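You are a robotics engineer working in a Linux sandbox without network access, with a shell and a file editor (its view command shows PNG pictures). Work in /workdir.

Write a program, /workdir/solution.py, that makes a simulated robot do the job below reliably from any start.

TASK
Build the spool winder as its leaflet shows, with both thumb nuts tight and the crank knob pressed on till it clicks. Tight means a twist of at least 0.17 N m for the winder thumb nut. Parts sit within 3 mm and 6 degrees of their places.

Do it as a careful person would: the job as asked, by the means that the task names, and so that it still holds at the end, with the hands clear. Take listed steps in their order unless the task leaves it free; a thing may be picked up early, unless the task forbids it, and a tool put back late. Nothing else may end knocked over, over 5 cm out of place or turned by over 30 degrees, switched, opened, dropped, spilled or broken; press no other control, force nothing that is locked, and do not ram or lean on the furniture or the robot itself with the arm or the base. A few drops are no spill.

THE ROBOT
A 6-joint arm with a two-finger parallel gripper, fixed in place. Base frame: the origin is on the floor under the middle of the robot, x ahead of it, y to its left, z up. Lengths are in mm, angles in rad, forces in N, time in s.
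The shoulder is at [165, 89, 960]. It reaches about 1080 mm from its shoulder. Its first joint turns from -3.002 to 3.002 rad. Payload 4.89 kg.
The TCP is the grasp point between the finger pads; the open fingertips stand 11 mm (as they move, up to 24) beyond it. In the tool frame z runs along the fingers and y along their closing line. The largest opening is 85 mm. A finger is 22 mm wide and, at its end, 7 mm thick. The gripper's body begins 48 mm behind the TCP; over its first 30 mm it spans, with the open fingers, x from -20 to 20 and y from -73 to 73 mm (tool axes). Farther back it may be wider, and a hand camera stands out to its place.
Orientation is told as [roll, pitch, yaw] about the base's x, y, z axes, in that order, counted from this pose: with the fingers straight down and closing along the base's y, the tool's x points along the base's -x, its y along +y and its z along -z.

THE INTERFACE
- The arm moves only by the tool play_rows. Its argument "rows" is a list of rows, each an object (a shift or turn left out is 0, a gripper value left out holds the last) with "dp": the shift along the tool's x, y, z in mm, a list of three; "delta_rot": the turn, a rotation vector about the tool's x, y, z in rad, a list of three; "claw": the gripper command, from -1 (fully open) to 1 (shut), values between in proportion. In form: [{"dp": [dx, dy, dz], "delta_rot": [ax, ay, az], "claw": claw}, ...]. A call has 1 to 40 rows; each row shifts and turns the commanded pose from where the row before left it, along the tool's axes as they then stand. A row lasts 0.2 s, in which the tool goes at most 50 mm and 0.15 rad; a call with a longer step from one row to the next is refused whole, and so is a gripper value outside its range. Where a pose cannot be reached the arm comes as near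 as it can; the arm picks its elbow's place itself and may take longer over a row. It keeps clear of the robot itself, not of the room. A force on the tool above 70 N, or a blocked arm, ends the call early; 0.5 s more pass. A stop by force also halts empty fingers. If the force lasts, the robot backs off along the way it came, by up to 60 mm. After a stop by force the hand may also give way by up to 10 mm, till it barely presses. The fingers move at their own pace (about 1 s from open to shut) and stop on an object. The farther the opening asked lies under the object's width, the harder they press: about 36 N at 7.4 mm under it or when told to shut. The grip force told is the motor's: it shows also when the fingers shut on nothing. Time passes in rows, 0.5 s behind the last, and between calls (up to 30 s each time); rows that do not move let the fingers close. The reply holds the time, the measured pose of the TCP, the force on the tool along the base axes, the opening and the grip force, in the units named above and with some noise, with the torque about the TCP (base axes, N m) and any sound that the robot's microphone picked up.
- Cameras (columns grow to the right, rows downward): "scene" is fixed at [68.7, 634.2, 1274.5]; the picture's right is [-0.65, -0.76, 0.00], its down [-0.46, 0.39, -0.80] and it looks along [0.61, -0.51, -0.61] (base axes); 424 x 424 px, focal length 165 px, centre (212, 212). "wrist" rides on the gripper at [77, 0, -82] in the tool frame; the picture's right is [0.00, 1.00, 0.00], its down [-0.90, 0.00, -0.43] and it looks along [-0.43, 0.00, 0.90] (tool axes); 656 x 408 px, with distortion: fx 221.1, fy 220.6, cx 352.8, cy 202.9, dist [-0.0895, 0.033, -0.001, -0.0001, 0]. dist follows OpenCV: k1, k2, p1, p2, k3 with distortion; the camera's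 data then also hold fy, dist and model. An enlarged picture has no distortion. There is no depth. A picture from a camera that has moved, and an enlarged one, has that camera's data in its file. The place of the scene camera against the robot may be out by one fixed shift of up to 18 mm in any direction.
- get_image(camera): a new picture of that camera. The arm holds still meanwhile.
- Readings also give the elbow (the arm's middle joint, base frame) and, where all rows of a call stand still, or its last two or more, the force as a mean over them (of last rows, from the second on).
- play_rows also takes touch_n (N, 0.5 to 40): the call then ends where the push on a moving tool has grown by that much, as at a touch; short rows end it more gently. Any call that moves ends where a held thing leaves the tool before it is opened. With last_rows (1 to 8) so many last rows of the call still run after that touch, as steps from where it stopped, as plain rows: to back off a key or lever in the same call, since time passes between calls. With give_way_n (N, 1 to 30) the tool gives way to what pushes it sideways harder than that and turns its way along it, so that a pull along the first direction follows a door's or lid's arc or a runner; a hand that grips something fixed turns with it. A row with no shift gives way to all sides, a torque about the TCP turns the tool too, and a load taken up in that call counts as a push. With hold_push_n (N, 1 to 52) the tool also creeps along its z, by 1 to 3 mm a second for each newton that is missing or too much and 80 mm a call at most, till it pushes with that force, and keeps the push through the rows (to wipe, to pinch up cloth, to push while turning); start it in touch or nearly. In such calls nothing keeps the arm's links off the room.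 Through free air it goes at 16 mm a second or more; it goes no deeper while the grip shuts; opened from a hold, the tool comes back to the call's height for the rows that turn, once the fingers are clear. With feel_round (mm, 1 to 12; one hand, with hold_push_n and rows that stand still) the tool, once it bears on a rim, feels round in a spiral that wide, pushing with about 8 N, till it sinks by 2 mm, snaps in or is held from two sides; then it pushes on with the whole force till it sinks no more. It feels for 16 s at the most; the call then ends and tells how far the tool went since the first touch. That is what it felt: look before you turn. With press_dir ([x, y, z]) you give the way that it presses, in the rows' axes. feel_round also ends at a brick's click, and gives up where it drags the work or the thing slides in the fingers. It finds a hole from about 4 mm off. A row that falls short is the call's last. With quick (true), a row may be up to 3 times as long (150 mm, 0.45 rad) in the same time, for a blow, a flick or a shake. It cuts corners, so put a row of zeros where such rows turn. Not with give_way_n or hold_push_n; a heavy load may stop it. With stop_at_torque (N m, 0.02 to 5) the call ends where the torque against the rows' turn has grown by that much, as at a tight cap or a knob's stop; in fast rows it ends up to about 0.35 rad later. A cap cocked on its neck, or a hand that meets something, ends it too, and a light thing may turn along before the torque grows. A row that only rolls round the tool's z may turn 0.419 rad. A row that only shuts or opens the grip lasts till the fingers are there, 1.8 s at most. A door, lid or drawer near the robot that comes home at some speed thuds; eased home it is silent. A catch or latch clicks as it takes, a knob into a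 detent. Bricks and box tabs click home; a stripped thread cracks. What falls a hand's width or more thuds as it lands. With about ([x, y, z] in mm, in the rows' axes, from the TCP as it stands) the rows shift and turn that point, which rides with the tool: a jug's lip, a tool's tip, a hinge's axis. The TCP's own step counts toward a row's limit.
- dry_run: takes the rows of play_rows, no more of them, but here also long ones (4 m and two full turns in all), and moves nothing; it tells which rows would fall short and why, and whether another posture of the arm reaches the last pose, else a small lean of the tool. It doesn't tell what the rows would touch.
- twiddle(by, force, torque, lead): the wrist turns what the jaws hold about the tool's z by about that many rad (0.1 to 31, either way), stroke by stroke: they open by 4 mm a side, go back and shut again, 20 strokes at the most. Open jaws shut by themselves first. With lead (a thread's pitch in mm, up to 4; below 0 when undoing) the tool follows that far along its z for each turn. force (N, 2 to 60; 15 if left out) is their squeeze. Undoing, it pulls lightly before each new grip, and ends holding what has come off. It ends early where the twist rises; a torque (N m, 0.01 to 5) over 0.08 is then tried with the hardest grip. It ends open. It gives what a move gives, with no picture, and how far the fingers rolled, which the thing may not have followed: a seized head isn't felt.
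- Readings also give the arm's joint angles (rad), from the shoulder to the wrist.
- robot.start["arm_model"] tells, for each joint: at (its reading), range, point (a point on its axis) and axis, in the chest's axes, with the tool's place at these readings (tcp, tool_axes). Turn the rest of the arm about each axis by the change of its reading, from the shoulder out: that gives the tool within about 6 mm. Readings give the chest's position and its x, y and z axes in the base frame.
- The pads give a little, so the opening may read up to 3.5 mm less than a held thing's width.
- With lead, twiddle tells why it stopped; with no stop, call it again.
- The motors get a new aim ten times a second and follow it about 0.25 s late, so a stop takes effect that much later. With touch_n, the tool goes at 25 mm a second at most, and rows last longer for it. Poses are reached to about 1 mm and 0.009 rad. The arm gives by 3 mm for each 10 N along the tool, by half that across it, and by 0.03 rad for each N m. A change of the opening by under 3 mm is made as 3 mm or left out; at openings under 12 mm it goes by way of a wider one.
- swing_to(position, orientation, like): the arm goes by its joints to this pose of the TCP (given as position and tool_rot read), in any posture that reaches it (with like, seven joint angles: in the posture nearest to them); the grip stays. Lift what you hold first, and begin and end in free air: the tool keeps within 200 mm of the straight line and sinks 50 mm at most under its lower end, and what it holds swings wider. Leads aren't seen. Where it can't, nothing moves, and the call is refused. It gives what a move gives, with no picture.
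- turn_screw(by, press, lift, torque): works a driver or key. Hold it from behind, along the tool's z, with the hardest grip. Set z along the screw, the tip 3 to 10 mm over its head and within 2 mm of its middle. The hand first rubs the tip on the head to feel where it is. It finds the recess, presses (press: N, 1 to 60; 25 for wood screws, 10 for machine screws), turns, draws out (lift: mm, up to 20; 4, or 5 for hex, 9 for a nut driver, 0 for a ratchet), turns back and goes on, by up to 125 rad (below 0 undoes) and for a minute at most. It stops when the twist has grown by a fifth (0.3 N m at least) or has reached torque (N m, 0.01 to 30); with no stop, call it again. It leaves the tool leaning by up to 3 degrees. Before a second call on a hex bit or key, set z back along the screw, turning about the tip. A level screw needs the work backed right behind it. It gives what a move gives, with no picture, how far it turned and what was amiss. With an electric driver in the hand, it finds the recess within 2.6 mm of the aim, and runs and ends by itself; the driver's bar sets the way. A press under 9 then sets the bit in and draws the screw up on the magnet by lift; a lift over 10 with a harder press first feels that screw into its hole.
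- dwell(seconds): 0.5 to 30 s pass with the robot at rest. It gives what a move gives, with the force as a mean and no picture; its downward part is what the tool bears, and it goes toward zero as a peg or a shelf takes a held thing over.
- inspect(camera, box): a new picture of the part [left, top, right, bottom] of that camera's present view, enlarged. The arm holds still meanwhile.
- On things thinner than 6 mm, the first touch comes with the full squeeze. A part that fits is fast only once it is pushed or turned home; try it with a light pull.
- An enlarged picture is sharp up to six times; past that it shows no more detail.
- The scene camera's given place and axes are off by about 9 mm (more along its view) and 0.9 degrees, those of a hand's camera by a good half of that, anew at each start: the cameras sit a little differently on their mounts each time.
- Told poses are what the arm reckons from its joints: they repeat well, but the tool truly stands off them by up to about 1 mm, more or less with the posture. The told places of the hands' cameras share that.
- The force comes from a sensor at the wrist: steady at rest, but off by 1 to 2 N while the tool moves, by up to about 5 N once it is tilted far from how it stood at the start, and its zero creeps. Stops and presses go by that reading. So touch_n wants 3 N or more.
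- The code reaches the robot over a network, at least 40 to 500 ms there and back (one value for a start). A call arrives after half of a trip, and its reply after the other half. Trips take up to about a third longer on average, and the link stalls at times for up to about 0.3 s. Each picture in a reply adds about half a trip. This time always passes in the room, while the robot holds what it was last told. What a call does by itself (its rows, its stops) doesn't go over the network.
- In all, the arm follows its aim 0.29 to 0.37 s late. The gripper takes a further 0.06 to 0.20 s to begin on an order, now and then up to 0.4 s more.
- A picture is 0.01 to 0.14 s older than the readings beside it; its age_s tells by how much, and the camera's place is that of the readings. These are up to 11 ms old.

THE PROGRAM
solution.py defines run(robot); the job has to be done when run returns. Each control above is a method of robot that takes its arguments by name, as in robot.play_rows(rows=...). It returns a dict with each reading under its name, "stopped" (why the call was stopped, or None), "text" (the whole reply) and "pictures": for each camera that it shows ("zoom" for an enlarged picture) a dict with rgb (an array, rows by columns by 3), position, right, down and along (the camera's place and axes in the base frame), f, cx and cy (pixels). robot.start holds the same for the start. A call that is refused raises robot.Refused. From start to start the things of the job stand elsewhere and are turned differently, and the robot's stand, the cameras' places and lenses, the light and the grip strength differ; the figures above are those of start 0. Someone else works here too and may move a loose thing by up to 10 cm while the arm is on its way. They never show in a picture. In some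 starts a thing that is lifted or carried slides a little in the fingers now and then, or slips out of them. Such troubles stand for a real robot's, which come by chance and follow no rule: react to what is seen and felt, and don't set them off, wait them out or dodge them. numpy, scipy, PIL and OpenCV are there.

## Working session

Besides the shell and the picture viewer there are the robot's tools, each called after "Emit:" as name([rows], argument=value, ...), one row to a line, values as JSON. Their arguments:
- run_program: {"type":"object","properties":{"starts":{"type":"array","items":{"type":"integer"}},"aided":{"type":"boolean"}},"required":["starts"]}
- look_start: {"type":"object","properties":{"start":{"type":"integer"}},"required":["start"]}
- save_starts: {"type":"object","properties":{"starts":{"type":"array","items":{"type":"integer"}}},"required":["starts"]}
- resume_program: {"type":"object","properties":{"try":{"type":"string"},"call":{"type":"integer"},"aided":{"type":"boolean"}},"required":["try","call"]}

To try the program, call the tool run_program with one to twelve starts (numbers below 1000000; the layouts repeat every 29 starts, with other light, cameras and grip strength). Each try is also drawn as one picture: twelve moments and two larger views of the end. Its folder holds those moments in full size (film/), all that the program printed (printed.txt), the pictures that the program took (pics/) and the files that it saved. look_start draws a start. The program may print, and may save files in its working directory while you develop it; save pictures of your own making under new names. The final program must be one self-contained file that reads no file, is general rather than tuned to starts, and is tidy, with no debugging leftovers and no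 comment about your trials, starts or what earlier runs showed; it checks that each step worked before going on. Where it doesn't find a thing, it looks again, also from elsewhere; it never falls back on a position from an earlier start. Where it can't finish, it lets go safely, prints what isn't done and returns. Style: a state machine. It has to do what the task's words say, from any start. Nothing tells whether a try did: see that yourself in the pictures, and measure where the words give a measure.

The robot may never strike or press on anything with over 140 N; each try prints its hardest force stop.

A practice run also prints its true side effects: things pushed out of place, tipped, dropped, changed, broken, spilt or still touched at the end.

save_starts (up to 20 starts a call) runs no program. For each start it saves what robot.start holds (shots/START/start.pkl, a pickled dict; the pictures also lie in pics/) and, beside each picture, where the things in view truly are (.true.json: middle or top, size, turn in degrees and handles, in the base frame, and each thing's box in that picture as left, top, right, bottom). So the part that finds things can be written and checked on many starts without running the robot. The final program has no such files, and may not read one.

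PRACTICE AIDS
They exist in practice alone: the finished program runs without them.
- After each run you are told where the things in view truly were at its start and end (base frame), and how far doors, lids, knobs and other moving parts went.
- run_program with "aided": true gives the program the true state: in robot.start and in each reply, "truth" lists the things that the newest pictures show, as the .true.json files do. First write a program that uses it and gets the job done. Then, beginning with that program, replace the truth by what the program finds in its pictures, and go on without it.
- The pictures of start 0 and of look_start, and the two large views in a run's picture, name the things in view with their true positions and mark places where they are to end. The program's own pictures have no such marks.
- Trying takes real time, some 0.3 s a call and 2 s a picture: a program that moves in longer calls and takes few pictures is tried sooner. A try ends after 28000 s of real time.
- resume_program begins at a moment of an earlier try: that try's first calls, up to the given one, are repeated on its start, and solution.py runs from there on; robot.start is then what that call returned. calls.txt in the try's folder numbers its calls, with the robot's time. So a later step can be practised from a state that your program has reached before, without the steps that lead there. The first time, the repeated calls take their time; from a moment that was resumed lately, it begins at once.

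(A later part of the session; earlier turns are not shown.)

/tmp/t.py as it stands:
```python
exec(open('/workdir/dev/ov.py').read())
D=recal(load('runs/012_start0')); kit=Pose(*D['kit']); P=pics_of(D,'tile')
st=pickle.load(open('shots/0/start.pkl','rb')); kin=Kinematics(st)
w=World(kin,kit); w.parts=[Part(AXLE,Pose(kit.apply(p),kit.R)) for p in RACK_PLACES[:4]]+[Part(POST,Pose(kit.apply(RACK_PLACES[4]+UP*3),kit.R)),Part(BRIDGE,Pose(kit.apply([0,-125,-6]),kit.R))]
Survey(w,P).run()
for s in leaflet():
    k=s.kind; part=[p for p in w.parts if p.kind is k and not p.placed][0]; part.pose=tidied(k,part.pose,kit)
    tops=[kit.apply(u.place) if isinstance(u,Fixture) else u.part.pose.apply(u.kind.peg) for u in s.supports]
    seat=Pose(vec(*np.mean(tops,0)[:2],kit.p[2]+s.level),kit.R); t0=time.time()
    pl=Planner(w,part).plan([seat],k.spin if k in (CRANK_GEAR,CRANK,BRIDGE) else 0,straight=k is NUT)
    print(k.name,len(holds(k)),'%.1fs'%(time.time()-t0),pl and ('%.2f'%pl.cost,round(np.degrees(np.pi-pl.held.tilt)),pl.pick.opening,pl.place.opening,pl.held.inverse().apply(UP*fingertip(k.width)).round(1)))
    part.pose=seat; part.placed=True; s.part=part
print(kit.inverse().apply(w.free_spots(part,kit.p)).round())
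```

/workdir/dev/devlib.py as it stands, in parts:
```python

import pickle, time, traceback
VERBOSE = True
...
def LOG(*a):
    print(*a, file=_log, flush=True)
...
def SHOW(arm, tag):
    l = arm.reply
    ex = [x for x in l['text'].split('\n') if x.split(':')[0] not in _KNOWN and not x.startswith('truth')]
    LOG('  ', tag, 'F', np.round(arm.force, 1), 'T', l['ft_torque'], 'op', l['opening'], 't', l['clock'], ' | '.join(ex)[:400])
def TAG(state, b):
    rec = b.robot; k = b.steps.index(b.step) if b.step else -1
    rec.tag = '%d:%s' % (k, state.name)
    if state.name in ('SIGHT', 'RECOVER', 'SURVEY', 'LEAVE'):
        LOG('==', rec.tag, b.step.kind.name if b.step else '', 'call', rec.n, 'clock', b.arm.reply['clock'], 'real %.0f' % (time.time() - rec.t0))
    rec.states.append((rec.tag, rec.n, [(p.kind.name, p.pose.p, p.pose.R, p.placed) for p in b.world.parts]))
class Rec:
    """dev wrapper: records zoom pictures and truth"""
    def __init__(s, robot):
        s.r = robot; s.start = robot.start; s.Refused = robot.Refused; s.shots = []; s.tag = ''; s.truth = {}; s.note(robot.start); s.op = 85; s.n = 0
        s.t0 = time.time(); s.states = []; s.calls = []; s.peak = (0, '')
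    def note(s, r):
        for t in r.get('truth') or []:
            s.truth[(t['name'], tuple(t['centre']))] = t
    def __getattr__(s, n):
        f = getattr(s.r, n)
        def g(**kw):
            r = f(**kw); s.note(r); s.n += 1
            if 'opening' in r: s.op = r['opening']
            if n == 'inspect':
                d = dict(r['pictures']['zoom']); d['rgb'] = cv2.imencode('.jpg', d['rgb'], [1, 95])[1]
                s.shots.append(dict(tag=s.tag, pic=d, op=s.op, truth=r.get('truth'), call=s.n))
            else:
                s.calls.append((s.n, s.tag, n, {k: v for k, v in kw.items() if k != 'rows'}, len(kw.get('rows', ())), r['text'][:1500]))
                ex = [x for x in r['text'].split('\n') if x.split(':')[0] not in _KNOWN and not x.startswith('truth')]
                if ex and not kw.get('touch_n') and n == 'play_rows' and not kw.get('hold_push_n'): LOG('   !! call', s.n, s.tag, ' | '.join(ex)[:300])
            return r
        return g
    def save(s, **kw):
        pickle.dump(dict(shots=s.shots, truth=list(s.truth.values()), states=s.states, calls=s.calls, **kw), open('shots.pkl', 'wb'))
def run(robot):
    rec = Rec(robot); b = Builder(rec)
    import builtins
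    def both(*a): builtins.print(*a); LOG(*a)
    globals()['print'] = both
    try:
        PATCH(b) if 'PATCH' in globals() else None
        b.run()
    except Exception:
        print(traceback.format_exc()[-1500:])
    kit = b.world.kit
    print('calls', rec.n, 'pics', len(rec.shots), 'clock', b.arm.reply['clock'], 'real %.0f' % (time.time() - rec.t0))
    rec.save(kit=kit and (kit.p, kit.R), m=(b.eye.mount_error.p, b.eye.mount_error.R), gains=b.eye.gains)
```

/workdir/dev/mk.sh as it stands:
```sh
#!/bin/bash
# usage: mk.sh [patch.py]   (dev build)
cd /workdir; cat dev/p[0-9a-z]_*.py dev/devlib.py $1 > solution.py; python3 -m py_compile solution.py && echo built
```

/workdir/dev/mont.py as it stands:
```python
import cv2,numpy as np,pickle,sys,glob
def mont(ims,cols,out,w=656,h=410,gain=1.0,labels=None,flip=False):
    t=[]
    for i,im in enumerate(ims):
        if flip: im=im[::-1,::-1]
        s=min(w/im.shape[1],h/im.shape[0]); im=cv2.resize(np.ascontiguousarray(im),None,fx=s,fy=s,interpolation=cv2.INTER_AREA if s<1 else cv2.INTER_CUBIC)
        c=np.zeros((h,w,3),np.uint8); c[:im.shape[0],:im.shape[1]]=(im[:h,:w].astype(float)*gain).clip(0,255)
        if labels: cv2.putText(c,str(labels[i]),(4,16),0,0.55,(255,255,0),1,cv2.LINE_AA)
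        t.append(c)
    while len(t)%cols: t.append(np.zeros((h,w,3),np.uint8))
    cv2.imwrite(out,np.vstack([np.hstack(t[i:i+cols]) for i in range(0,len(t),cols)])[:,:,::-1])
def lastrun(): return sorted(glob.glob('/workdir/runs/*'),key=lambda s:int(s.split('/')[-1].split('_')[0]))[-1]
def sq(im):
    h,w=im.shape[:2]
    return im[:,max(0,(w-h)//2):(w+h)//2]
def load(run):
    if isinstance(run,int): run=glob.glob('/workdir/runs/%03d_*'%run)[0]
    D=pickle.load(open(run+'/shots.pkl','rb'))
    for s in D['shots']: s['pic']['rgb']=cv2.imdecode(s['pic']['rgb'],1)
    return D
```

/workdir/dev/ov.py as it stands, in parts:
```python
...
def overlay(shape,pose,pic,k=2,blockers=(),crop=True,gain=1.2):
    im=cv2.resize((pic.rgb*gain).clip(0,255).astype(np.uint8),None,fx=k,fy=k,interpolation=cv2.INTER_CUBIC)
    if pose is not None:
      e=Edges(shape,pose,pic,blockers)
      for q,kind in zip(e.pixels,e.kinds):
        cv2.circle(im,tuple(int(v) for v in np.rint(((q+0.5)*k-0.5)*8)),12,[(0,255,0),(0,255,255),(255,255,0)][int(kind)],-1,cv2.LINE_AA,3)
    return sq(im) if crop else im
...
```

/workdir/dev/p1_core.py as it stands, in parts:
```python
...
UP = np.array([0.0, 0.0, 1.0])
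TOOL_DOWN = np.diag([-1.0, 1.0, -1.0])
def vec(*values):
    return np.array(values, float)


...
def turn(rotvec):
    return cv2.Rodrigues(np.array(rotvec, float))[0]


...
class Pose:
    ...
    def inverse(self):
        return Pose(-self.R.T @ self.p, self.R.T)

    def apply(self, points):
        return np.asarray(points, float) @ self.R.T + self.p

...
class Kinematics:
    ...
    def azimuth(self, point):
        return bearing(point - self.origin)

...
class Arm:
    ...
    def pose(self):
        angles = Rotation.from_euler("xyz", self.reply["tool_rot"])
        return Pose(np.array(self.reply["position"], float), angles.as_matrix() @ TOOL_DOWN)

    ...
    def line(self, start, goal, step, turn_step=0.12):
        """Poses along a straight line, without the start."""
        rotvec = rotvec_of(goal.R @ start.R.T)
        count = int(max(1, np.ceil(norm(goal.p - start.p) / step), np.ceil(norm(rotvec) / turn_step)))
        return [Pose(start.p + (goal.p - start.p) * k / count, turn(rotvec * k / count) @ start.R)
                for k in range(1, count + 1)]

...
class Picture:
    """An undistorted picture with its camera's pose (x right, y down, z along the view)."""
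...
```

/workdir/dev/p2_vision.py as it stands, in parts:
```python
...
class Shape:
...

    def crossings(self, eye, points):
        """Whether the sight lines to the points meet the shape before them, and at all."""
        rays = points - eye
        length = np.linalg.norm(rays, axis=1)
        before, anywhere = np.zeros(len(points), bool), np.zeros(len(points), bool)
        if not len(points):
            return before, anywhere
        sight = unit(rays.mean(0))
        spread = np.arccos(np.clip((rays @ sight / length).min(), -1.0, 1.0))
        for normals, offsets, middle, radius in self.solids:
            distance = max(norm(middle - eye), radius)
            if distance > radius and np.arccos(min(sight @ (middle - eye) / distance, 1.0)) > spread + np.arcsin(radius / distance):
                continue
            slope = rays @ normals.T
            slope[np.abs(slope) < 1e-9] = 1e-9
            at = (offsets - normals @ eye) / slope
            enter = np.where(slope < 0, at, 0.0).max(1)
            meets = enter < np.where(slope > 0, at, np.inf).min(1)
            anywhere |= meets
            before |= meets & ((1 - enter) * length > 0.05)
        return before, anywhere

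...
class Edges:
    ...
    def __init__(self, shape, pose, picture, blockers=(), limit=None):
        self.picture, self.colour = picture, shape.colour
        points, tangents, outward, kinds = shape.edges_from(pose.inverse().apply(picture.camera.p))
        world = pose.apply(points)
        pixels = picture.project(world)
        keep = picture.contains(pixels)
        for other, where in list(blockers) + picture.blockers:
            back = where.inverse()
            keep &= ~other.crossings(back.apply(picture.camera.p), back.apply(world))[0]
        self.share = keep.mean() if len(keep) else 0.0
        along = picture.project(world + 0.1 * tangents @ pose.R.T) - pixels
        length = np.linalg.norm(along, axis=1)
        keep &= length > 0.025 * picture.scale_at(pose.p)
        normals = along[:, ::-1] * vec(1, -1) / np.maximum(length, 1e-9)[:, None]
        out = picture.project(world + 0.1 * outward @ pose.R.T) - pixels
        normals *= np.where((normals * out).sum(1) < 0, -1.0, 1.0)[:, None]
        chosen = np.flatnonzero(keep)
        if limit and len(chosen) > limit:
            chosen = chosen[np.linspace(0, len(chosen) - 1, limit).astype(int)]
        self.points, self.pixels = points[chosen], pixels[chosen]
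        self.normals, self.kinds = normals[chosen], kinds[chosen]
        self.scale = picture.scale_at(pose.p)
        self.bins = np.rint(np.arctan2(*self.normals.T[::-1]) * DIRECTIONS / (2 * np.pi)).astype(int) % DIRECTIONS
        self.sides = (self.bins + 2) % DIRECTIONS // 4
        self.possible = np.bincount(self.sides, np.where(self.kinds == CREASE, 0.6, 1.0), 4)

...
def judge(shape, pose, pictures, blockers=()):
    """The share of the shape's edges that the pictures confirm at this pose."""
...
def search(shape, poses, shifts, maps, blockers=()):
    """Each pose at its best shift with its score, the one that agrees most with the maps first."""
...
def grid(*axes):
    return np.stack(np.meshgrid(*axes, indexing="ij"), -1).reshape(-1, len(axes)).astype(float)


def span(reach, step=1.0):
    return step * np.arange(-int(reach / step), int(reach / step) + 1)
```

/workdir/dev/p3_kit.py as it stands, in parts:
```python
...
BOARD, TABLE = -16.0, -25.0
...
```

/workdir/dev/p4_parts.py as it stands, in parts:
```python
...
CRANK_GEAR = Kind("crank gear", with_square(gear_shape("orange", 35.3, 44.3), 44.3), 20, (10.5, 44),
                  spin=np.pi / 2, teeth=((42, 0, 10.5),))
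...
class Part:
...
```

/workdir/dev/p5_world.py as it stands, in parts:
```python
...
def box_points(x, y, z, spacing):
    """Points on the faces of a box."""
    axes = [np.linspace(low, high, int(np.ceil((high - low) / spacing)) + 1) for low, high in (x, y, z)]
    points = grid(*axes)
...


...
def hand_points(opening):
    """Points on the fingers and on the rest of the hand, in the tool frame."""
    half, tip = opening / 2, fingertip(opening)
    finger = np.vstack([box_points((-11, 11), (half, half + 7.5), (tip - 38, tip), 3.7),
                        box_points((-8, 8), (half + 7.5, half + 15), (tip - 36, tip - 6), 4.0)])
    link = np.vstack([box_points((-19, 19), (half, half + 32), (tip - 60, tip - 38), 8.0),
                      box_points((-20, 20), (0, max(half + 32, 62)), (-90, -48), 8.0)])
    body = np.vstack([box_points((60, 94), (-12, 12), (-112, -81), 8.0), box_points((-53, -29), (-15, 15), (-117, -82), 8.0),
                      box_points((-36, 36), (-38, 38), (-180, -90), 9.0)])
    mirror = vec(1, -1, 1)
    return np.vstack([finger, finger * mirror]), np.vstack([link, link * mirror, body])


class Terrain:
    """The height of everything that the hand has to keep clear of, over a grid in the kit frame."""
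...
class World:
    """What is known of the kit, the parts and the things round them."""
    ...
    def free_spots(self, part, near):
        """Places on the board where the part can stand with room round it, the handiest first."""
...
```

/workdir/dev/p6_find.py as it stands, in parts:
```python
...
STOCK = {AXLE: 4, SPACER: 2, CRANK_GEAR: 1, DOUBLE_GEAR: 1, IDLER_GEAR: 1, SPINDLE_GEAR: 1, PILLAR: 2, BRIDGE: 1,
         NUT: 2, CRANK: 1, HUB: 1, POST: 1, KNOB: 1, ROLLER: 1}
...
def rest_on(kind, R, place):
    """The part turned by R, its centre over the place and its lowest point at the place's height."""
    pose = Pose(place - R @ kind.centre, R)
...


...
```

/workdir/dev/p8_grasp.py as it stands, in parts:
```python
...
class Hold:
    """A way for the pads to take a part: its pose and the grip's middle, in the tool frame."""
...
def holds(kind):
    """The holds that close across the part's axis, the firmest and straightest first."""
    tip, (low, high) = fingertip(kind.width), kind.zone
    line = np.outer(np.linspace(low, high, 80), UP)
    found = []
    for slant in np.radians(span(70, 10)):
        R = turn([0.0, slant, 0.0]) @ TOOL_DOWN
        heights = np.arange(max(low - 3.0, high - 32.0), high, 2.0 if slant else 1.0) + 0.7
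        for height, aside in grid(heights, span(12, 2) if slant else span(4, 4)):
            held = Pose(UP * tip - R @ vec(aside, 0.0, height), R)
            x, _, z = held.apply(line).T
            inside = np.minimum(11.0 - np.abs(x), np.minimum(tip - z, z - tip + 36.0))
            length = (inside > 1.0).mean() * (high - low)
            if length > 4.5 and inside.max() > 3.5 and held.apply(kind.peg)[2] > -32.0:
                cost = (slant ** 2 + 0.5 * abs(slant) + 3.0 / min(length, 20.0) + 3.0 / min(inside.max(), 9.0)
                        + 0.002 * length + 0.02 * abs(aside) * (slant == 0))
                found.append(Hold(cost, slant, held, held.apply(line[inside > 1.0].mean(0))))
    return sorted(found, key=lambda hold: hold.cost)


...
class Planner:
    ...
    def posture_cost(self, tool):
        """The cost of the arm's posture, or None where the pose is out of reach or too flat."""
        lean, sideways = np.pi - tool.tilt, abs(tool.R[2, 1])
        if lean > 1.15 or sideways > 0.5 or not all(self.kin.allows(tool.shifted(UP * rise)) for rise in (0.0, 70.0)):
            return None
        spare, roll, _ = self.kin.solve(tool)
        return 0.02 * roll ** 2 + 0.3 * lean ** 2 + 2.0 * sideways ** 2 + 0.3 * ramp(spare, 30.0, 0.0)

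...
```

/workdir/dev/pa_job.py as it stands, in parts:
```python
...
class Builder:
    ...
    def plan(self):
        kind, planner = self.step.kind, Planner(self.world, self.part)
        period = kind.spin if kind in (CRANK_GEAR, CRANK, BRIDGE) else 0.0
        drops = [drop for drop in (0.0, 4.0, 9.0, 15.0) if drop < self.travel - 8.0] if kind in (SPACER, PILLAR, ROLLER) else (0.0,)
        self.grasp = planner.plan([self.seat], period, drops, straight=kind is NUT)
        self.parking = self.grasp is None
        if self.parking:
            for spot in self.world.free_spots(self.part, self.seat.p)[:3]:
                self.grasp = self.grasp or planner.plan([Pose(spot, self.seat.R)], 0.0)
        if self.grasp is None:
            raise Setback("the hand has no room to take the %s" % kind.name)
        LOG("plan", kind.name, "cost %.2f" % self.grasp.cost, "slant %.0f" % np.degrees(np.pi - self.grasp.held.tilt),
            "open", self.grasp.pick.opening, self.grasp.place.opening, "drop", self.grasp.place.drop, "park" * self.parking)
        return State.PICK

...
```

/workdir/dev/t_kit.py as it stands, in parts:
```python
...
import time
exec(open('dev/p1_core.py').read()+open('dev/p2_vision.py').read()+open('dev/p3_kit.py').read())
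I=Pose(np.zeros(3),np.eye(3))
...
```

```bash
cd /workdir && cat > dev/sub.py <<'EOF'
def sub(path, old, new, count=1):
    path='/workdir/dev/'+path if not path.startswith('/') else path
    s=open(path).read(); assert old in s, (path, old); open(path,'w').write(s.replace(old,new,count))
def between(path, a, b, new):
    path='/workdir/dev/'+path
    s=open(path).read(); i=s.index(a); j=s.index(b,i) if b else len(s); open(path,'w').write(s[:i]+new+s[j:])
EOF
python3 - <<'EOF'
exec(open('/workdir/dev/sub.py').read())
between('p5_world.py','    finger = np.vstack([box_points((-11','    body = ','''    finger = np.vstack([box_points((-11, 11), (half, half + 7.5), (tip - 38, tip), 3.7),
                        box_points((-8, 8), (half + 7.5, half + 15), (tip - 36, tip - 6), 4.0),
                        box_points((-19, 19), (half, half + 32), (tip - 60, tip - 38), 7.0)])
    link = box_points((-20, 20), (0, max(half + 32, 62)), (-90, -48), 8.0)
''')
between('p8_grasp.py','    for slant in np.radians(span(70','    return sorted(found','''    for slant in np.radians(span(150, 10)):
        R = turn([0.0, slant, 0.0]) @ TOOL_DOWN
        heights = np.arange(max(low - 3.0, high - 32.0), high + 3.0, 2.0 if slant else 1.0) + 0.7
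        for height, aside in grid(heights, span(12, 2) if slant else span(4, 4)):
            held = Pose(UP * tip - R @ vec(aside, 0.0, height), R)
            x, _, z = held.apply(line).T
            inside = np.minimum(11.0 - np.abs(x), np.minimum(tip - z, z - tip + 36.0))
            length = (inside > 1.0).mean() * (high - low)
            if length > 4.5 and inside.max() > 3.5 and held.apply(kind.peg)[2] > -32.0:
                cost = (0.2 * abs(slant) + 3.0 / min(length, 20.0) + 3.0 / min(inside.max(), 9.0) + 0.002 * length
                        + (0.15 if slant else 0.02 * abs(aside)))
                found.append(Hold(cost, slant, held, held.apply(line[inside > 1.0].mean(0))))
''')
sub('p8_grasp.py','0.3 * lean ** 2','0.5 * lean ** 2')
between('pa_job.py','        if self.parking:\n','        if self.grasp is None:','''        if self.parking:
            self.grasp = planner.park(self.world.free_spots(self.part, self.seat.p))
''')
open('/workdir/dev/p8_grasp.py','a').write('''
    def park(self, spots):
        """A plan that stands the part up on one of the spots or, failing that, lays it down there."""
        for tilt, ways in ((0.0, 1), (np.pi / 2, 6)):
            for spot in spots if tilt == 0.0 or self.kind.radius < 25.0 else ():
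                turns = [turn(UP * (self.kin.azimuth(spot) + way)) @ turn([0.0, -tilt, 0.0]) for way in (0.0, 0.7, -0.7)[:ways]]
                plan = self.plan([rest_on(self.kind, R, spot) for R in turns], 0.0)
                if plan:
                    return plan
        return None
''')
sub('p8_grasp.py','(np.pi / 2, 6)','(np.pi / 2, 3)')
EOF
sed -i 's/    print(k.name,len/    if pl is None: print("park"); pl=Planner(w,part).park(w.free_spots(part,seat.p)); print(np.degrees((pl.place.tool@pl.held).tilt))\n    print(k.name,len/' /tmp/t.py; OMP_NUM_THREADS=1 python3 /tmp/t.py; dev/mk.sh
```

```text
axle 3582 0.2s ('0.53', 0, 20.0, 20.0, array([ 0. ,  0. , 29.7]))
axle 3582 0.1s ('0.53', 0, 20.0, 20.0, array([ 0. ,  0. , 29.7]))
axle 3582 0.1s ('0.53', 0, 20.0, 20.0, array([ 0. ,  0. , 29.7]))
axle 3582 0.1s ('0.53', 0, 20.0, 20.0, array([ 0. ,  0. , 29.7]))
spacer 1435 0.2s ('0.70', 0, 30.0, 30.0, array([0. , 0. , 1.7]))
spacer 1435 0.1s ('0.73', 0, 30.0, 30.0, array([0. , 0. , 2.7]))
crank gear 3549 0.2s ('0.53', 0, 32.0, 32.0, array([ 0. ,  0. , 22.7]))
double gear 1219 0.2s ('0.81', 0, 32.0, 32.0, array([ 0. ,  0. , 24.2]))
idler gear 1221 0.2s ('0.80', 0, 32.0, 32.0, array([ 0. ,  0. , 12.2]))
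spindle gear 2555 0.3s ('0.53', 0, 32.0, 32.0, array([ 0. ,  0. , 12.2]))
pillar 3553 1.0s ('0.76', 10, 30.0, 30.0, array([ 1.4,  1.4, 14.4]))
pillar 3553 0.1s ('0.52', 0, 30.0, 30.0, array([ 0. ,  0. , 12.4]))
bridge 1219 0.2s ('0.68', 0, 50.0, 50.0, array([ 0. ,  0. , -2.3]))
thumb nut 1223 0.2s ('0.65', 0, 36.0, 36.0, array([0. , 0. , 1.7]))
thumb nut 1223 0.1s ('0.65', 0, 36.0, 36.0, array([0. , 0. , 2.7]))
crank 1445 0.2s ('0.71', 0, 38.0, 38.0, array([0. , 0. , 1.7]))
spool hub 2989 0.2s ('0.52', 0, 64.0, 64.0, array([ 0. ,  0. , 29.2]))
guide post 3576 0.2s ('0.52', 0, 28.0, 28.0, array([ 0. ,  0. , 75.7]))
park
90.0
crank knob 3034 3.1s ('1.14', 90, 32.5, 32.5, array([ 8. , -0. , 15.7]))
guide roller 1901 0.1s ('0.61', 0, 38.0, 38.0, array([0. , 0. , 2.7]))
[[   0. -105.  -16.]
 [  40. -135.  -16.]
 [ -40. -145.  -16.]
 [  10. -175.  -16.]]
built
```

Emit:
run_program(starts=[0], aided=true)

```text
start 0: the program crashed; ended at 36 s after 23 calls; force stops 0; side effects: none; picture: runs/014_start0/film.png
truly, at the start (base frame, mm): steel axle middle [806.0, 100.0, 776.0], turned -45.0 degrees; steel axle middle [836.0, 71.0, 776.0], turned -45.0 degrees; steel axle middle [865.0, 41.0, 776.0], turned -45.0 degrees; steel axle middle [895.0, 11.0, 776.0], turned -45.0 degrees; gear spacer middle [730.0, 66.0, 755.0], turned 128.0 degrees; gear spacer middle [675.0, -187.0, 755.0], turned -155.0 degrees; bridge pillar middle [795.0, -40.0, 766.0], turned 31.0 degrees; crank gear middle [396.0, 454.0, 779.0], turned -45.0 degrees; double gear middle [281.0, 394.0, 765.0], turned 85.0 degrees; idler gear middle [438.0, 300.0, 759.0], turned 57.0 degrees; spindle gear middle [323.0, 211.0, 773.0], turned -117.0 degrees; gear bridge middle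 [497.0, 84.0, 764.0], turned -45.0 degrees; winder crank middle [633.0, -98.0, 763.0], turned 34.0 degrees; spool hub middle [742.0, -147.0, 780.0], turned -45.0 degrees; winder thumb nut middle [721.0, -62.0, 756.0], turned -154.0 degrees; crank knob middle [917.0, 96.0, 750.0], turned -129.0 degrees
truly, at the end (base frame, mm): crank gear middle [396.0, 454.0, 779.0], turned -45.0 degrees; double gear middle [281.0, 394.0, 765.0], turned 85.0 degrees; idler gear middle [438.0, 300.0, 759.0], turned 57.0 degrees; spindle gear middle [323.0, 211.0, 773.0], turned -117.0 degrees; gear bridge middle [497.0, 84.0, 764.0], turned -45.0 degrees; spool hub middle [742.0, -147.0, 780.0], turned -45.0 degrees; winder base middle [595.0, 181.0, 786.0], turned -45.0 degrees; winder kit board middle [566.0, 150.0, 751.0], turned -45.0 degrees; towel middle [753.0, 359.0, 767.0], its own corners [[711.0, 317.0, 741.0], [804.0, 311.0, 759.0], [724.0, 299.0, 790.0], [671.0, 451.0, 741.0]], 22% lying open
Traceback (most recent call last):
  File "solution.py", line 2059, in run
    b.run()
    ~~~~~^^
  File "solution.py", line 1837, in run
    state = getattr(self, state.name.lower())()
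  File "solution.py", line 1878, in calibrate
    LOG("cal", len(self.sightings), self.eye.mount_error.p.round(2), self.world.kit.p.round(2), round(misfit, 3))
    ~~~^^^^^^^^^^^^^^^^^^^^^^^^^^^^^^^^^^^^^^^^^^^^^^^^^^^^^^^^^^^^^^^^^^^^^^^^^^^^^^^^^^^^^^^^^^^^^^^^^^^^^^^^^^
  File "solution.py", line 2016, in LOG
    print(*a, file=_log, flush=True)
    ~~~~~^^^^^^^^^^^^^^^^^^^^^^^^^^^
TypeError: run.<locals>.both() got an unexpected keyword argument 'file'

Traceback (most recent call last):
  File "solution.py", line 2059, in run
    b.run()
    ~~~~~^^
  File "solution.py", line 1837, in run
    state = getattr(self, state.name.lower())()
  File "solution.py", line 1878, in calibrate
    LOG("cal", len(self.sightings), self.eye.mount_error.p.round(2), self.world.kit.p.round(2), round(misfit, 3))
    ~~~^^^^^^^^^^^^^^^^^^^^^^^^^^^^^^^^^^^^^^^^^^^^^^^^^^^^^^^^^^^^^^^^^^^^^^^^^^^^^^^^^^^^^^^^^^^^^^^^^^^^^^^^^^
  File "solution.py", line 2016, in LOG
    print(*a, file=_log, flush=True)
    ~~~~~^^^^^^^^^^^^^^^^^^^^^^^^^^^
TypeError: run.<locals>.both() got an unexpected keyword argument 'file'

During handling of the above exception, another exception occurred:

Traceback (most recent call last):
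  File "solution.py", line 2061, in run
    print(traceback.format_exc()[-1500:])
    ~~~~~^^^^^^^^^^^^^^^^^^^^^^^^^^^^^^^^
  File "solution.py", line 2055, in both
    def both(*a): builtins.print(*a); LOG(*a)
                                      ~~~^^^^
  File "solution.py", line 2016, in LOG
    print(*a, file=_log, flush=True)
    ~~~~~^^^^^^^^^^^^^^^^^^^^^^^^^^^
TypeError: run.<locals>.both() got an unexpected keyword argument 'file'
```

```bash
cd /workdir && python3 - <<'EOF'
exec(open('/workdir/dev/sub.py').read())
sub('devlib.py','    print(*a, file=_log, flush=True)','    builtins.print(*a, file=_log, flush=True)')
sub('devlib.py','import pickle, time, traceback','import pickle, time, traceback, builtins')
sub('devlib.py','    import builtins\n','')
sub('devlib.py','[-1500:]','[-700:]')
EOF
dev/mk.sh
```

```text
built
```

Emit:
run_program(starts=[0], aided=true)

```text
start 0: the program ran to its end; ended at 125 s after 64 calls; force stops 0; side effects: none; picture: runs/015_start0/film.png
truly, at the start (base frame, mm): steel axle middle [806.0, 100.0, 776.0], turned -45.0 degrees; steel axle middle [836.0, 71.0, 776.0], turned -45.0 degrees; steel axle middle [865.0, 41.0, 776.0], turned -45.0 degrees; steel axle middle [895.0, 11.0, 776.0], turned -45.0 degrees; gear spacer middle [730.0, 66.0, 755.0], turned 128.0 degrees; gear spacer middle [675.0, -187.0, 755.0], turned -155.0 degrees; bridge pillar middle [795.0, -40.0, 766.0], turned 31.0 degrees; crank gear middle [396.0, 454.0, 779.0], turned -45.0 degrees; double gear middle [281.0, 394.0, 765.0], turned 85.0 degrees; idler gear middle [438.0, 300.0, 759.0], turned 57.0 degrees; spindle gear middle [323.0, 211.0, 773.0], turned -117.0 degrees; gear bridge middle [497.0, 84.0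, 764.0], turned -45.0 degrees; winder crank middle [633.0, -98.0, 763.0], turned 34.0 degrees; spool hub middle [742.0, -147.0, 780.0], turned -45.0 degrees; winder thumb nut middle [721.0, -62.0, 756.0], turned -154.0 degrees; crank knob middle [917.0, 96.0, 750.0], turned -129.0 degrees
truly, at the end (base frame, mm): steel axle middle [806.0, 100.0, 776.0], turned -45.0 degrees; steel axle middle [836.0, 71.0, 776.0], turned -45.0 degrees; steel axle middle [865.0, 41.0, 776.0], turned -45.0 degrees; steel axle middle [895.0, 11.0, 776.0], turned -45.0 degrees; gear spacer middle [730.0, 66.0, 755.0], turned 128.0 degrees; gear spacer middle [675.0, -187.0, 755.0], turned -155.0 degrees; bridge pillar middle [989.0, 60.0, 757.0], turned -105.0 degrees; crank gear middle [396.0, 454.0, 779.0], turned -45.0 degrees; double gear middle [281.0, 394.0, 765.0], turned 85.0 degrees; idler gear middle [438.0, 300.0, 759.0], turned 57.0 degrees; spindle gear middle [323.0, 211.0, 773.0], turned -117.0 degrees; gear bridge middle [497.0, 84.0, 764.0], turned -45.0 degrees; winder crank middle [633.0, -98.0, 763.0], turned 34.0 degrees; spool hub middle [742.0, -147.0, 780.0], turned -45.0 degrees; guide post middle [925.0, -18.0, 810.0], turned -45.0 degrees; winder thumb nut middle [852.0, -73.0, 756.0], turned -9.0 degrees
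Setback while in SIGHT: the peg or hole for the part is not seen where it should be
Not done: axle, axle, axle, axle, spacer, spacer, crank gear, double gear, idler gear, spindle gear, pillar, pillar, bridge, thumb nut, thumb nut, crank, spool hub, guide post, crank knob, guide roller
calls 64 pics 25 clock 125.0 real 60
```

```bash
cd /workdir && cat runs/015_start0/log.txt && cat >> dev/ov.py <<'EOF'
def tagged(D,*tags):
    m=Pose(*D['m'])
    return [(s['tag'],Picture(s['pic'],m,D['gains'],s['op'])) for s in D['shots'] if any(s['tag']==t or (t.endswith(':') and s['tag'].startswith(t)) or (t.startswith(':') and s['tag'].endswith(t)) for t in tags)]
KINDS={k.name:k for k in STOCK}
def world_at(D,tag,nth=0,kin=None):
    st=[s for s in D['states'] if s[0]==tag][nth]
    w=World(kin,Pose(*D['kit'])); w.cloths=np.full(Terrain.SIZE,TABLE,np.float32); w.parts=[Part(KINDS[n],Pose(p,R),pl) for n,p,R,pl in st[2]]; return w
def view(run,*tags,cols=4,w=330,h=300,out='/tmp/v.png',crop=True):
    D=load(run); T=tagged(D,*tags)
    mont([(sq if crop else (lambda x:x))((p.rgb*1.15).clip(0,255).astype(np.uint8)) for t,p in T],cols,out,w,h,labels=[t for t,p in T]); print(len(T))
EOF
cat > dev/v.py <<'EOF'
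exec(open('/workdir/dev/ov.py').read())
view(sys.argv[1],*sys.argv[2:])
EOF
python3 dev/v.py runs/015_start0 0:SIGHT
```

```text
cal 7 [-4.18 -1.31 -9.95] [584.83 173.59 765.65] 0.093
== -1:SURVEY  call 23 clock 35.8 real 12
survey 20
cal [-4.18 -1.96 -9.27] [584.84 173.6  764.86] 0.12
== 0:SIGHT axle call 55 clock 107.1 real 54
sight q 0.00 [ 0.04 -0.04 -0.17]
sight q 0.00 [ 0.12  0.02 -0.17]
Setback while in SIGHT: the peg or hole for the part is not seen where it should be
== 0:RECOVER axle call 62 clock 122.3 real 59
== 0:LEAVE axle call 62 clock 122.3 real 59
Not done: axle, axle, axle, axle, spacer, spacer, crank gear, double gear, idler gear, spindle gear, pillar, pillar, bridge, thumb nut, thumb nut, crank, spool hub, guide post, crank knob, guide roller
calls 64 pics 25 clock 125.0 real 60
3
```

View /tmp/v.png

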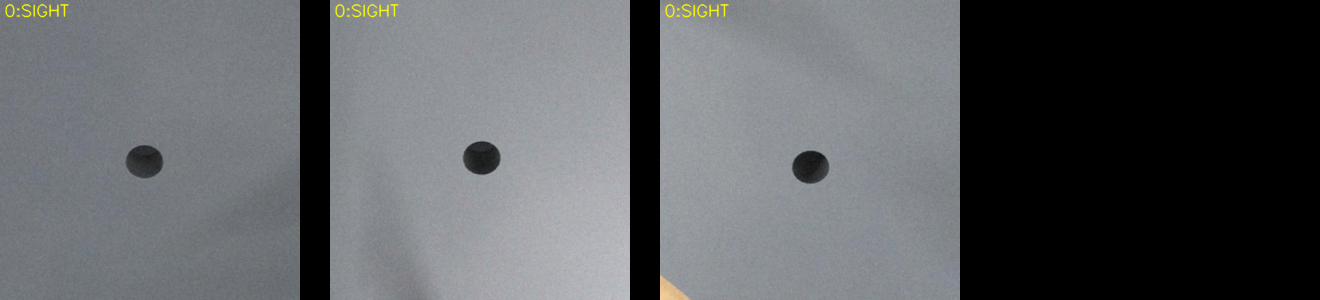

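```bash
cd /workdir && python3 - <<'EOF'
exec(open('/workdir/dev/sub.py').read())
sub('p2_vision.py','def crossings(self, eye, points):','def crossings(self, eye, points, slack=0.05):')
sub('p2_vision.py','(1 - enter) * length > 0.05','(1 - enter) * length > slack')
sub('p2_vision.py','back.apply(world))[0]','back.apply(world), slack=1.5)[0]')
EOF
dev/mk.sh
```

```text
built
```

Emit:
run_program(starts=[0], aided=true)

```text
start 0: the program ran to its end; ended at 479 s after 265 calls; force stops 0; side effects: none; picture: runs/016_start0/film.png
truly, at the start (base frame, mm): steel axle middle [806.0, 100.0, 776.0], turned -45.0 degrees; steel axle middle [836.0, 71.0, 776.0], turned -45.0 degrees; steel axle middle [865.0, 41.0, 776.0], turned -45.0 degrees; steel axle middle [895.0, 11.0, 776.0], turned -45.0 degrees; gear spacer middle [730.0, 66.0, 755.0], turned 128.0 degrees; gear spacer middle [675.0, -187.0, 755.0], turned -155.0 degrees; bridge pillar middle [795.0, -40.0, 766.0], turned 31.0 degrees; crank gear middle [396.0, 454.0, 779.0], turned -45.0 degrees; double gear middle [281.0, 394.0, 765.0], turned 85.0 degrees; idler gear middle [438.0, 300.0, 759.0], turned 57.0 degrees; spindle gear middle [323.0, 211.0, 773.0], turned -117.0 degrees; gear bridge middle [497.0, 84.0, 764.0], turned -45.0 degrees; winder crank middle [633.0, -98.0, 763.0], turned 34.0 degrees; spool hub middle [742.0, -147.0, 780.0], turned -45.0 degrees; winder thumb nut middle [721.0, -62.0, 756.0], turned -154.0 degrees; crank knob middle [917.0, 96.0, 750.0], turned -129.0 degrees
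truly, at the end (base frame, mm): steel axle middle [572.0, 186.0, 780.0], turned -45.0 degrees; steel axle middle [613.0, 145.0, 780.0], turned -45.0 degrees; steel axle middle [643.0, 115.0, 780.0], turned -13.0 degrees; gear spacer middle [613.0, 145.0, 771.0], turned 113.0 degrees; gear spacer middle [643.0, 115.0, 771.0], turned 175.0 degrees; bridge pillar middle [795.0, -40.0, 766.0], turned 31.0 degrees; bridge pillar middle [989.0, 60.0, 757.0], turned -105.0 degrees; crank gear middle [532.0, 227.0, 795.0], turned -44.0 degrees; double gear middle [281.0, 394.0, 765.0], turned 85.0 degrees; idler gear middle [438.0, 300.0, 759.0], turned 57.0 degrees; spindle gear middle [323.0, 211.0, 773.0], turned -117.0 degrees; gear bridge middle [497.0, 84.0, 764.0], turned -45.0 degrees; winder crank middle [633.0, -98.0, 763.0], turned 34.0 degrees; spool hub middle [743.0, -147.0, 780.0], turned -45.0 degrees; guide post middle [925.0, -18.0, 810.0], turned -45.0 degrees; guide roller middle [817.0, -110.0, 757.0], turned -25.0 degrees
Setback while in FIT: the crank gear is not seen in the fingers as it was taken
Not done: crank gear, double gear, idler gear, spindle gear, pillar, pillar, bridge, thumb nut, thumb nut, crank, spool hub, guide post, crank knob, guide roller
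calls 265 pics 76 clock 479.2 real 272
```

```bash
cd /workdir && cut -c1-260 runs/016_start0/log.txt | tail -n +4 | head -150
```

```text
cal [-4.07 -2.12 -9.16] [585.04 173.62 764.66] 0.12
== 0:SIGHT axle call 55 clock 108.1 real 58
sight q 0.74 [-0.17 -0.   -0.01]
locate axle 2 False q 0.54 lead 0.54 tilt 0
plan axle cost 0.53 slant 0 open 20.0 20.0 drop 0.0 
last look q 0.59 share 0.78 [-0.12 -0.15  0.01]
   grip F [-0.5  0.2  0.1] T [-0.04, -0.12, 0.01] op 7.9 t 138.0 
in hand q 0.62 share 0.68 [-0.51  1.13 -0.47] [-0.8 -0.3 -0. ]
aim [ 0.11  0.2  15.85]
   lower gap 0.6 F [-0.9  0.   4. ] T [-0.05, -0.01, 0.02] op 7.9 t 152.2 
   lower gap -3.2 F [-1.7 -1.  22.4] T [0.0, 0.04, 0.0] op 7.9 t 156.2 
on seat q 0.74 [ 0.18 -0.09 -0.02] tilt 0.1
== 1:SIGHT axle call 90 clock 167.0 real 89
sight q 0.72 [-0.05 -0.16 -0.18]
locate axle 2 False q 0.52 lead 0.52 tilt 0
plan axle cost 0.53 slant 0 open 20.0 20.0 drop 0.0 
last look q 0.55 share 0.78 [ 0.09 -0.1   0.02]
   grip F [0.2 0.6 0. ] T [-0.09, 0.02, 0.0] op 7.9 t 194.7 
in hand q 0.61 share 0.70 [-0.26  0.89 -0.06] [-0.7 -0.3 -0. ]
aim [ 0.24  0.08 15.35]
   lower gap 0.1 F [-1.4  0.7 -0.3] T [-0.08, -0.2, 0.01] op 7.9 t 206.8 stopped in row 12: the force on the tool changed by as much as was asked; the commanded pose now lies on the row's line, as far along as the tool got
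   lower gap -0.3 F [-1.   0.5  0.8] T [-0.06, -0.17, 0.01] op 7.9 t 210.4 stopped in row 14: the force on the tool changed by as much as was asked; the commanded pose now lies on the row's line, as far along as the tool got
on seat q 0.72 [-0.06 -0.04  0.04] tilt 0.1
== 2:SIGHT axle call 120 clock 220.1 real 117
sight q 0.64 [-0.29  0.02 -0.23]
locate axle 2 False q 0.63 lead 0.63 tilt 0
plan axle cost 0.53 slant 0 open 20.0 20.0 drop 0.0 
last look q 0.62 share 0.78 [-0.44  0.06  0.  ]
   grip F [-0.6  0.   0. ] T [0.01, -0.1, 0.01] op 7.9 t 246.8 
in hand q 0.63 share 0.68 [-0.04  1.05 -0.22] [-0.7 -0.   0. ]
aim [-0.64  0.03 15.7 ]
   lower gap -0.5 F [-0.8  1.   2.9] T [-0.14, -0.05, 0.0] op 7.9 t 258.4 
   lower gap -0.9 F [0.2 0.1 1.2] T [-0.05, -0.08, -0.01] op 7.9 t 262.1 stopped in row 14: the force on the tool changed by as much as was asked; the commanded pose now lies on the row's line, as far along as the tool got
on seat q 0.71 [ 0.08  0.4  -0.27] tilt 0.2
== 3:SIGHT axle call 150 clock 271.9 real 146
sight q 0.68 [ 0.02 -0.03 -0.1 ]
locate axle 2 False q 0.59 lead 0.59 tilt 0
plan axle cost 0.53 slant 0 open 20.0 20.0 drop 0.0 
last look q 0.69 share 0.79 [-0.02 -0.36  0.02]
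   grip F [-0.1  0.4  0.2] T [-0.05, 0.03, 0.02] op 7.9 t 300.4 
in hand q 0.61 share 0.70 [-0.17  1.12  0.22] [-0.7 -0.8  0. ]
aim [-0.17 -0.32 14.92]
   lower gap 1.2 F [-0.1  1.   0. ] T [-0.13, -0.02, 0.03] op 7.9 t 313.0 stopped in row 11: the force on the tool changed by as much as was asked; the commanded pose now lies on the row's line, as far along as the tool got
   lower gap 1.0 F [-0.2  1.1  1.1] T [-0.09, -0.06, 0.03] op 7.9 t 316.5 stopped in row 15: the force on the tool changed by as much as was asked; the commanded pose now lies on the row's line, as far along as the tool got
on seat q 0.71 [ 0.17 -0.35 -0.26] tilt 0.1
== 4:SIGHT spacer call 181 clock 326.5 real 177
sight q 0.69 [-0.14 -0.19 -0.08]
locate spacer 2 False q 0.65 lead 0.65 tilt 0
plan spacer cost 0.70 slant 0 open 30.0 30.0 drop 0.0 
last look q 0.60 share 1.00 [-0.18  0.03 -0.05]
   grip F [-0.3 -0.1  0.5] T [0.02, -0.06, 0.01] op 18.0 t 354.6 
in hand q 0.51 share 0.81 [-0.27  0.01  0.46] [-0.1 -0.5 -0. ]
aim [ 0.6   0.43 46.32]
   lower gap -0.5 F [-1.2 -0.6  3.8] T [0.06, -0.07, 0.02] op 18.0 t 372.1 
on seat q 0.76 [-0.14  0.14  0.15] tilt 0.8
== 5:SIGHT spacer call 213 clock 382.9 real 212
sight q 0.64 [-0.01  0.24 -0.07]
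locate spacer 2 False q 0.64 lead 0.64 tilt 1
plan spacer cost 0.70 slant 0 open 30.0 30.0 drop 0.0 
last look q 0.64 share 1.00 [-0.1   0.11 -0.05]
   grip F [-0.  -0.2 -0.3] T [0.03, -0.01, 0.01] op 18.0 t 411.6 
in hand q 0.51 share 0.82 [0.25 0.15 0.54] [-0.1  0.4  0. ]
aim [-2.000e-02 -4.700e-01  4.568e+01]
   lower gap -0.1 F [-0.7 -0.1  0.8] T [0.01, -0.12, 0.01] op 18.0 t 429.4 stopped in row 32: the force on the tool changed by as much as was asked; the commanded pose now lies on the row's line, as far along as the tool got
on seat q 0.73 [ 0.55  0.14 -0.2 ] tilt 0.8
== 6:SIGHT crank gear call 244 clock 440.1 real 247
sight q 0.56 [-0.02  0.02 -0.2 ]
locate crank gear 2 False q 0.49 lead 0.36 tilt 0
locate crank gear 2 True q 0.49 lead 0.27 tilt 0
plan crank gear cost 0.53 slant 0 open 32.0 32.0 drop 0.0 
last look q 0.52 share 1.00 [-0.07 -0.14 -0.1 ]
   grip F [-0.6 -0.1  0.4] T [0.01, -0.08, 0.02] op 19.4 t 469.4 
in hand q 0.22 share 0.82 [1.62 0.02 0.49] [-0.   2.3  0.6]
Setback while in FIT: the crank gear is not seen in the fingers as it was taken
== 6:RECOVER crank gear call 263 clock 476.4 real 270
== 6:LEAVE crank gear call 263 clock 476.4 real 270
Not done: crank gear, double gear, idler gear, spindle gear, pillar, pillar, bridge, thumb nut, thumb nut, crank, spool hub, guide post, crank knob, guide roller
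calls 265 pics 76 clock 479.2 real 272
```

```bash
cd /workdir && cat >> dev/ov.py <<'EOF'
def last_state_pose(D,tag,kind):
    return [Pose(p,R) for n,p,R,pl in [s for s in D['states'] if s[0]==tag][0][2] if n==kind.name]
EOF
python3 - <<'EOF'
exec(open('/workdir/dev/sub.py').read())
# dev hook: remember the fits for overlays
sub('devlib.py','class Rec:','''_FITS = []
def FIT(tag, shape, pose, pictures):
    for p in pictures:
        _FITS.append((tag, [k.name for k in STOCK if k.shape is shape], pose.p, pose.R, p.told.p))
class Rec:''')
sub('devlib.py','states=s.states,','states=s.states, fits=_FITS,')
EOF
cat > /tmp/t.py <<'EOF'
exec(open('/workdir/dev/ov.py').read())
D=load('runs/016_start0')
T=tagged(D,'0:FIT','3:FIT','4:FIT','6:FIT')
mont([(p.rgb*1.3).clip(0,255).astype(np.uint8) for t,p in T],2,'/tmp/v.png',656,410,labels=[t for t,p in T])
EOF
python3 /tmp/t.py
```

```text
(no output)
```

View /tmp/v.png

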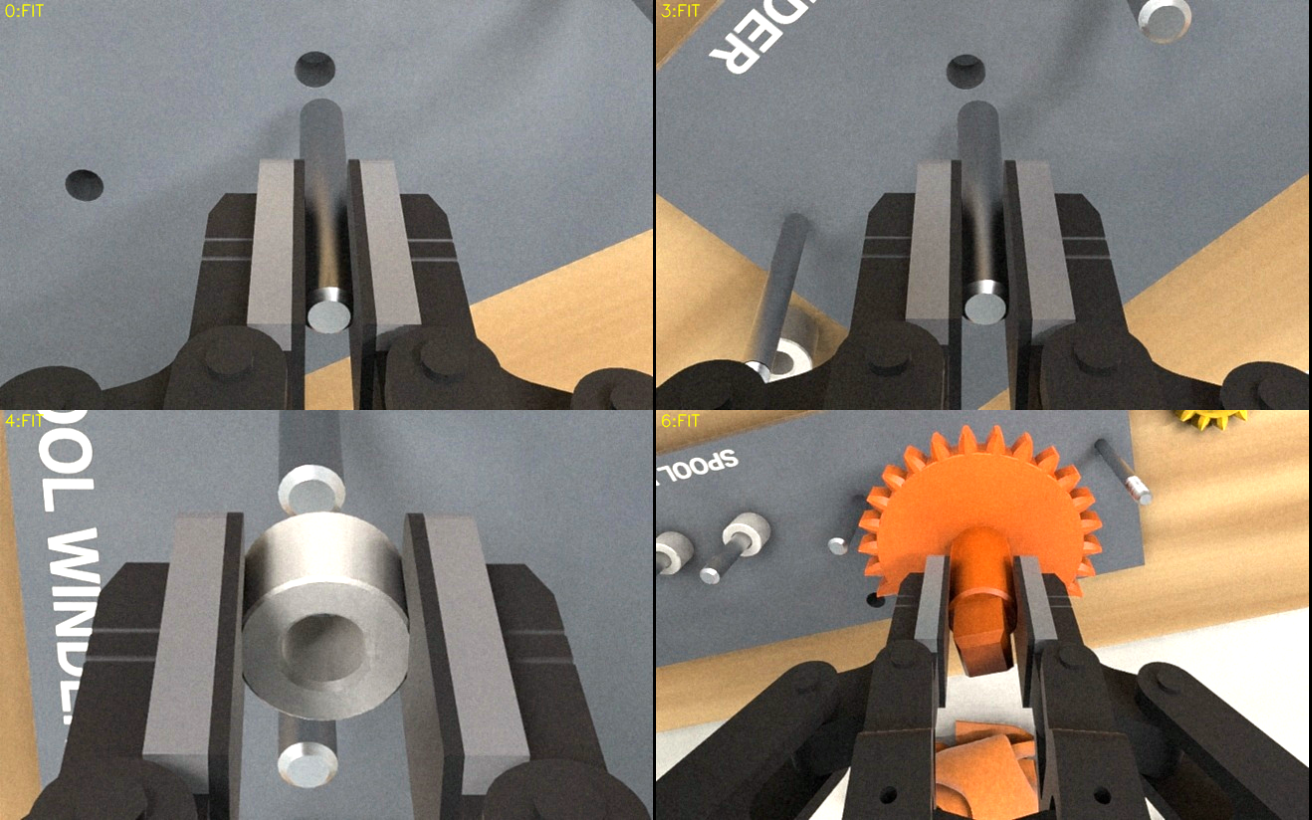

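```bash
cd /workdir && cat > /tmp/t.py <<'EOF'
exec(open('/workdir/dev/ov.py').read())
D=load('runs/016_start0')
p=tagged(D,'6:FIT')[0][1]; L=[q for t,q in tagged(D,'6:LOCATE')]
pose=last_state_pose(D,'6:FIT',CRANK_GEAR)[0]
import re
c=[c for c in D['calls'] if c[1]=='6:PICK'][-2][5]
pos=np.array(eval(re.search(r'position: (\[.*?\])',c).group(1))); rot=eval(re.search(r'tool_rot: (\[.*?\])',c).group(1))
tool=Pose(pos,Rotation.from_euler('xyz',rot).as_matrix()@TOOL_DOWN); held=tool.inverse()@pose
print(held.p, judge(CRANK_GEAR.shape,p.tool@held,[p]).quality)
a=overlay(CRANK_GEAR.shape,p.tool@held,p,k=2,gain=1.3); b=overlay(CRANK_GEAR.shape,pose,L[0],k=2,gain=1.3)
mont([a,b],2,'/tmp/v.png',760,760)
EOF
python3 /tmp/t.py
```

```text
[ 0.39317667 -0.16152461 47.12225885] 0.20245880332745905
```

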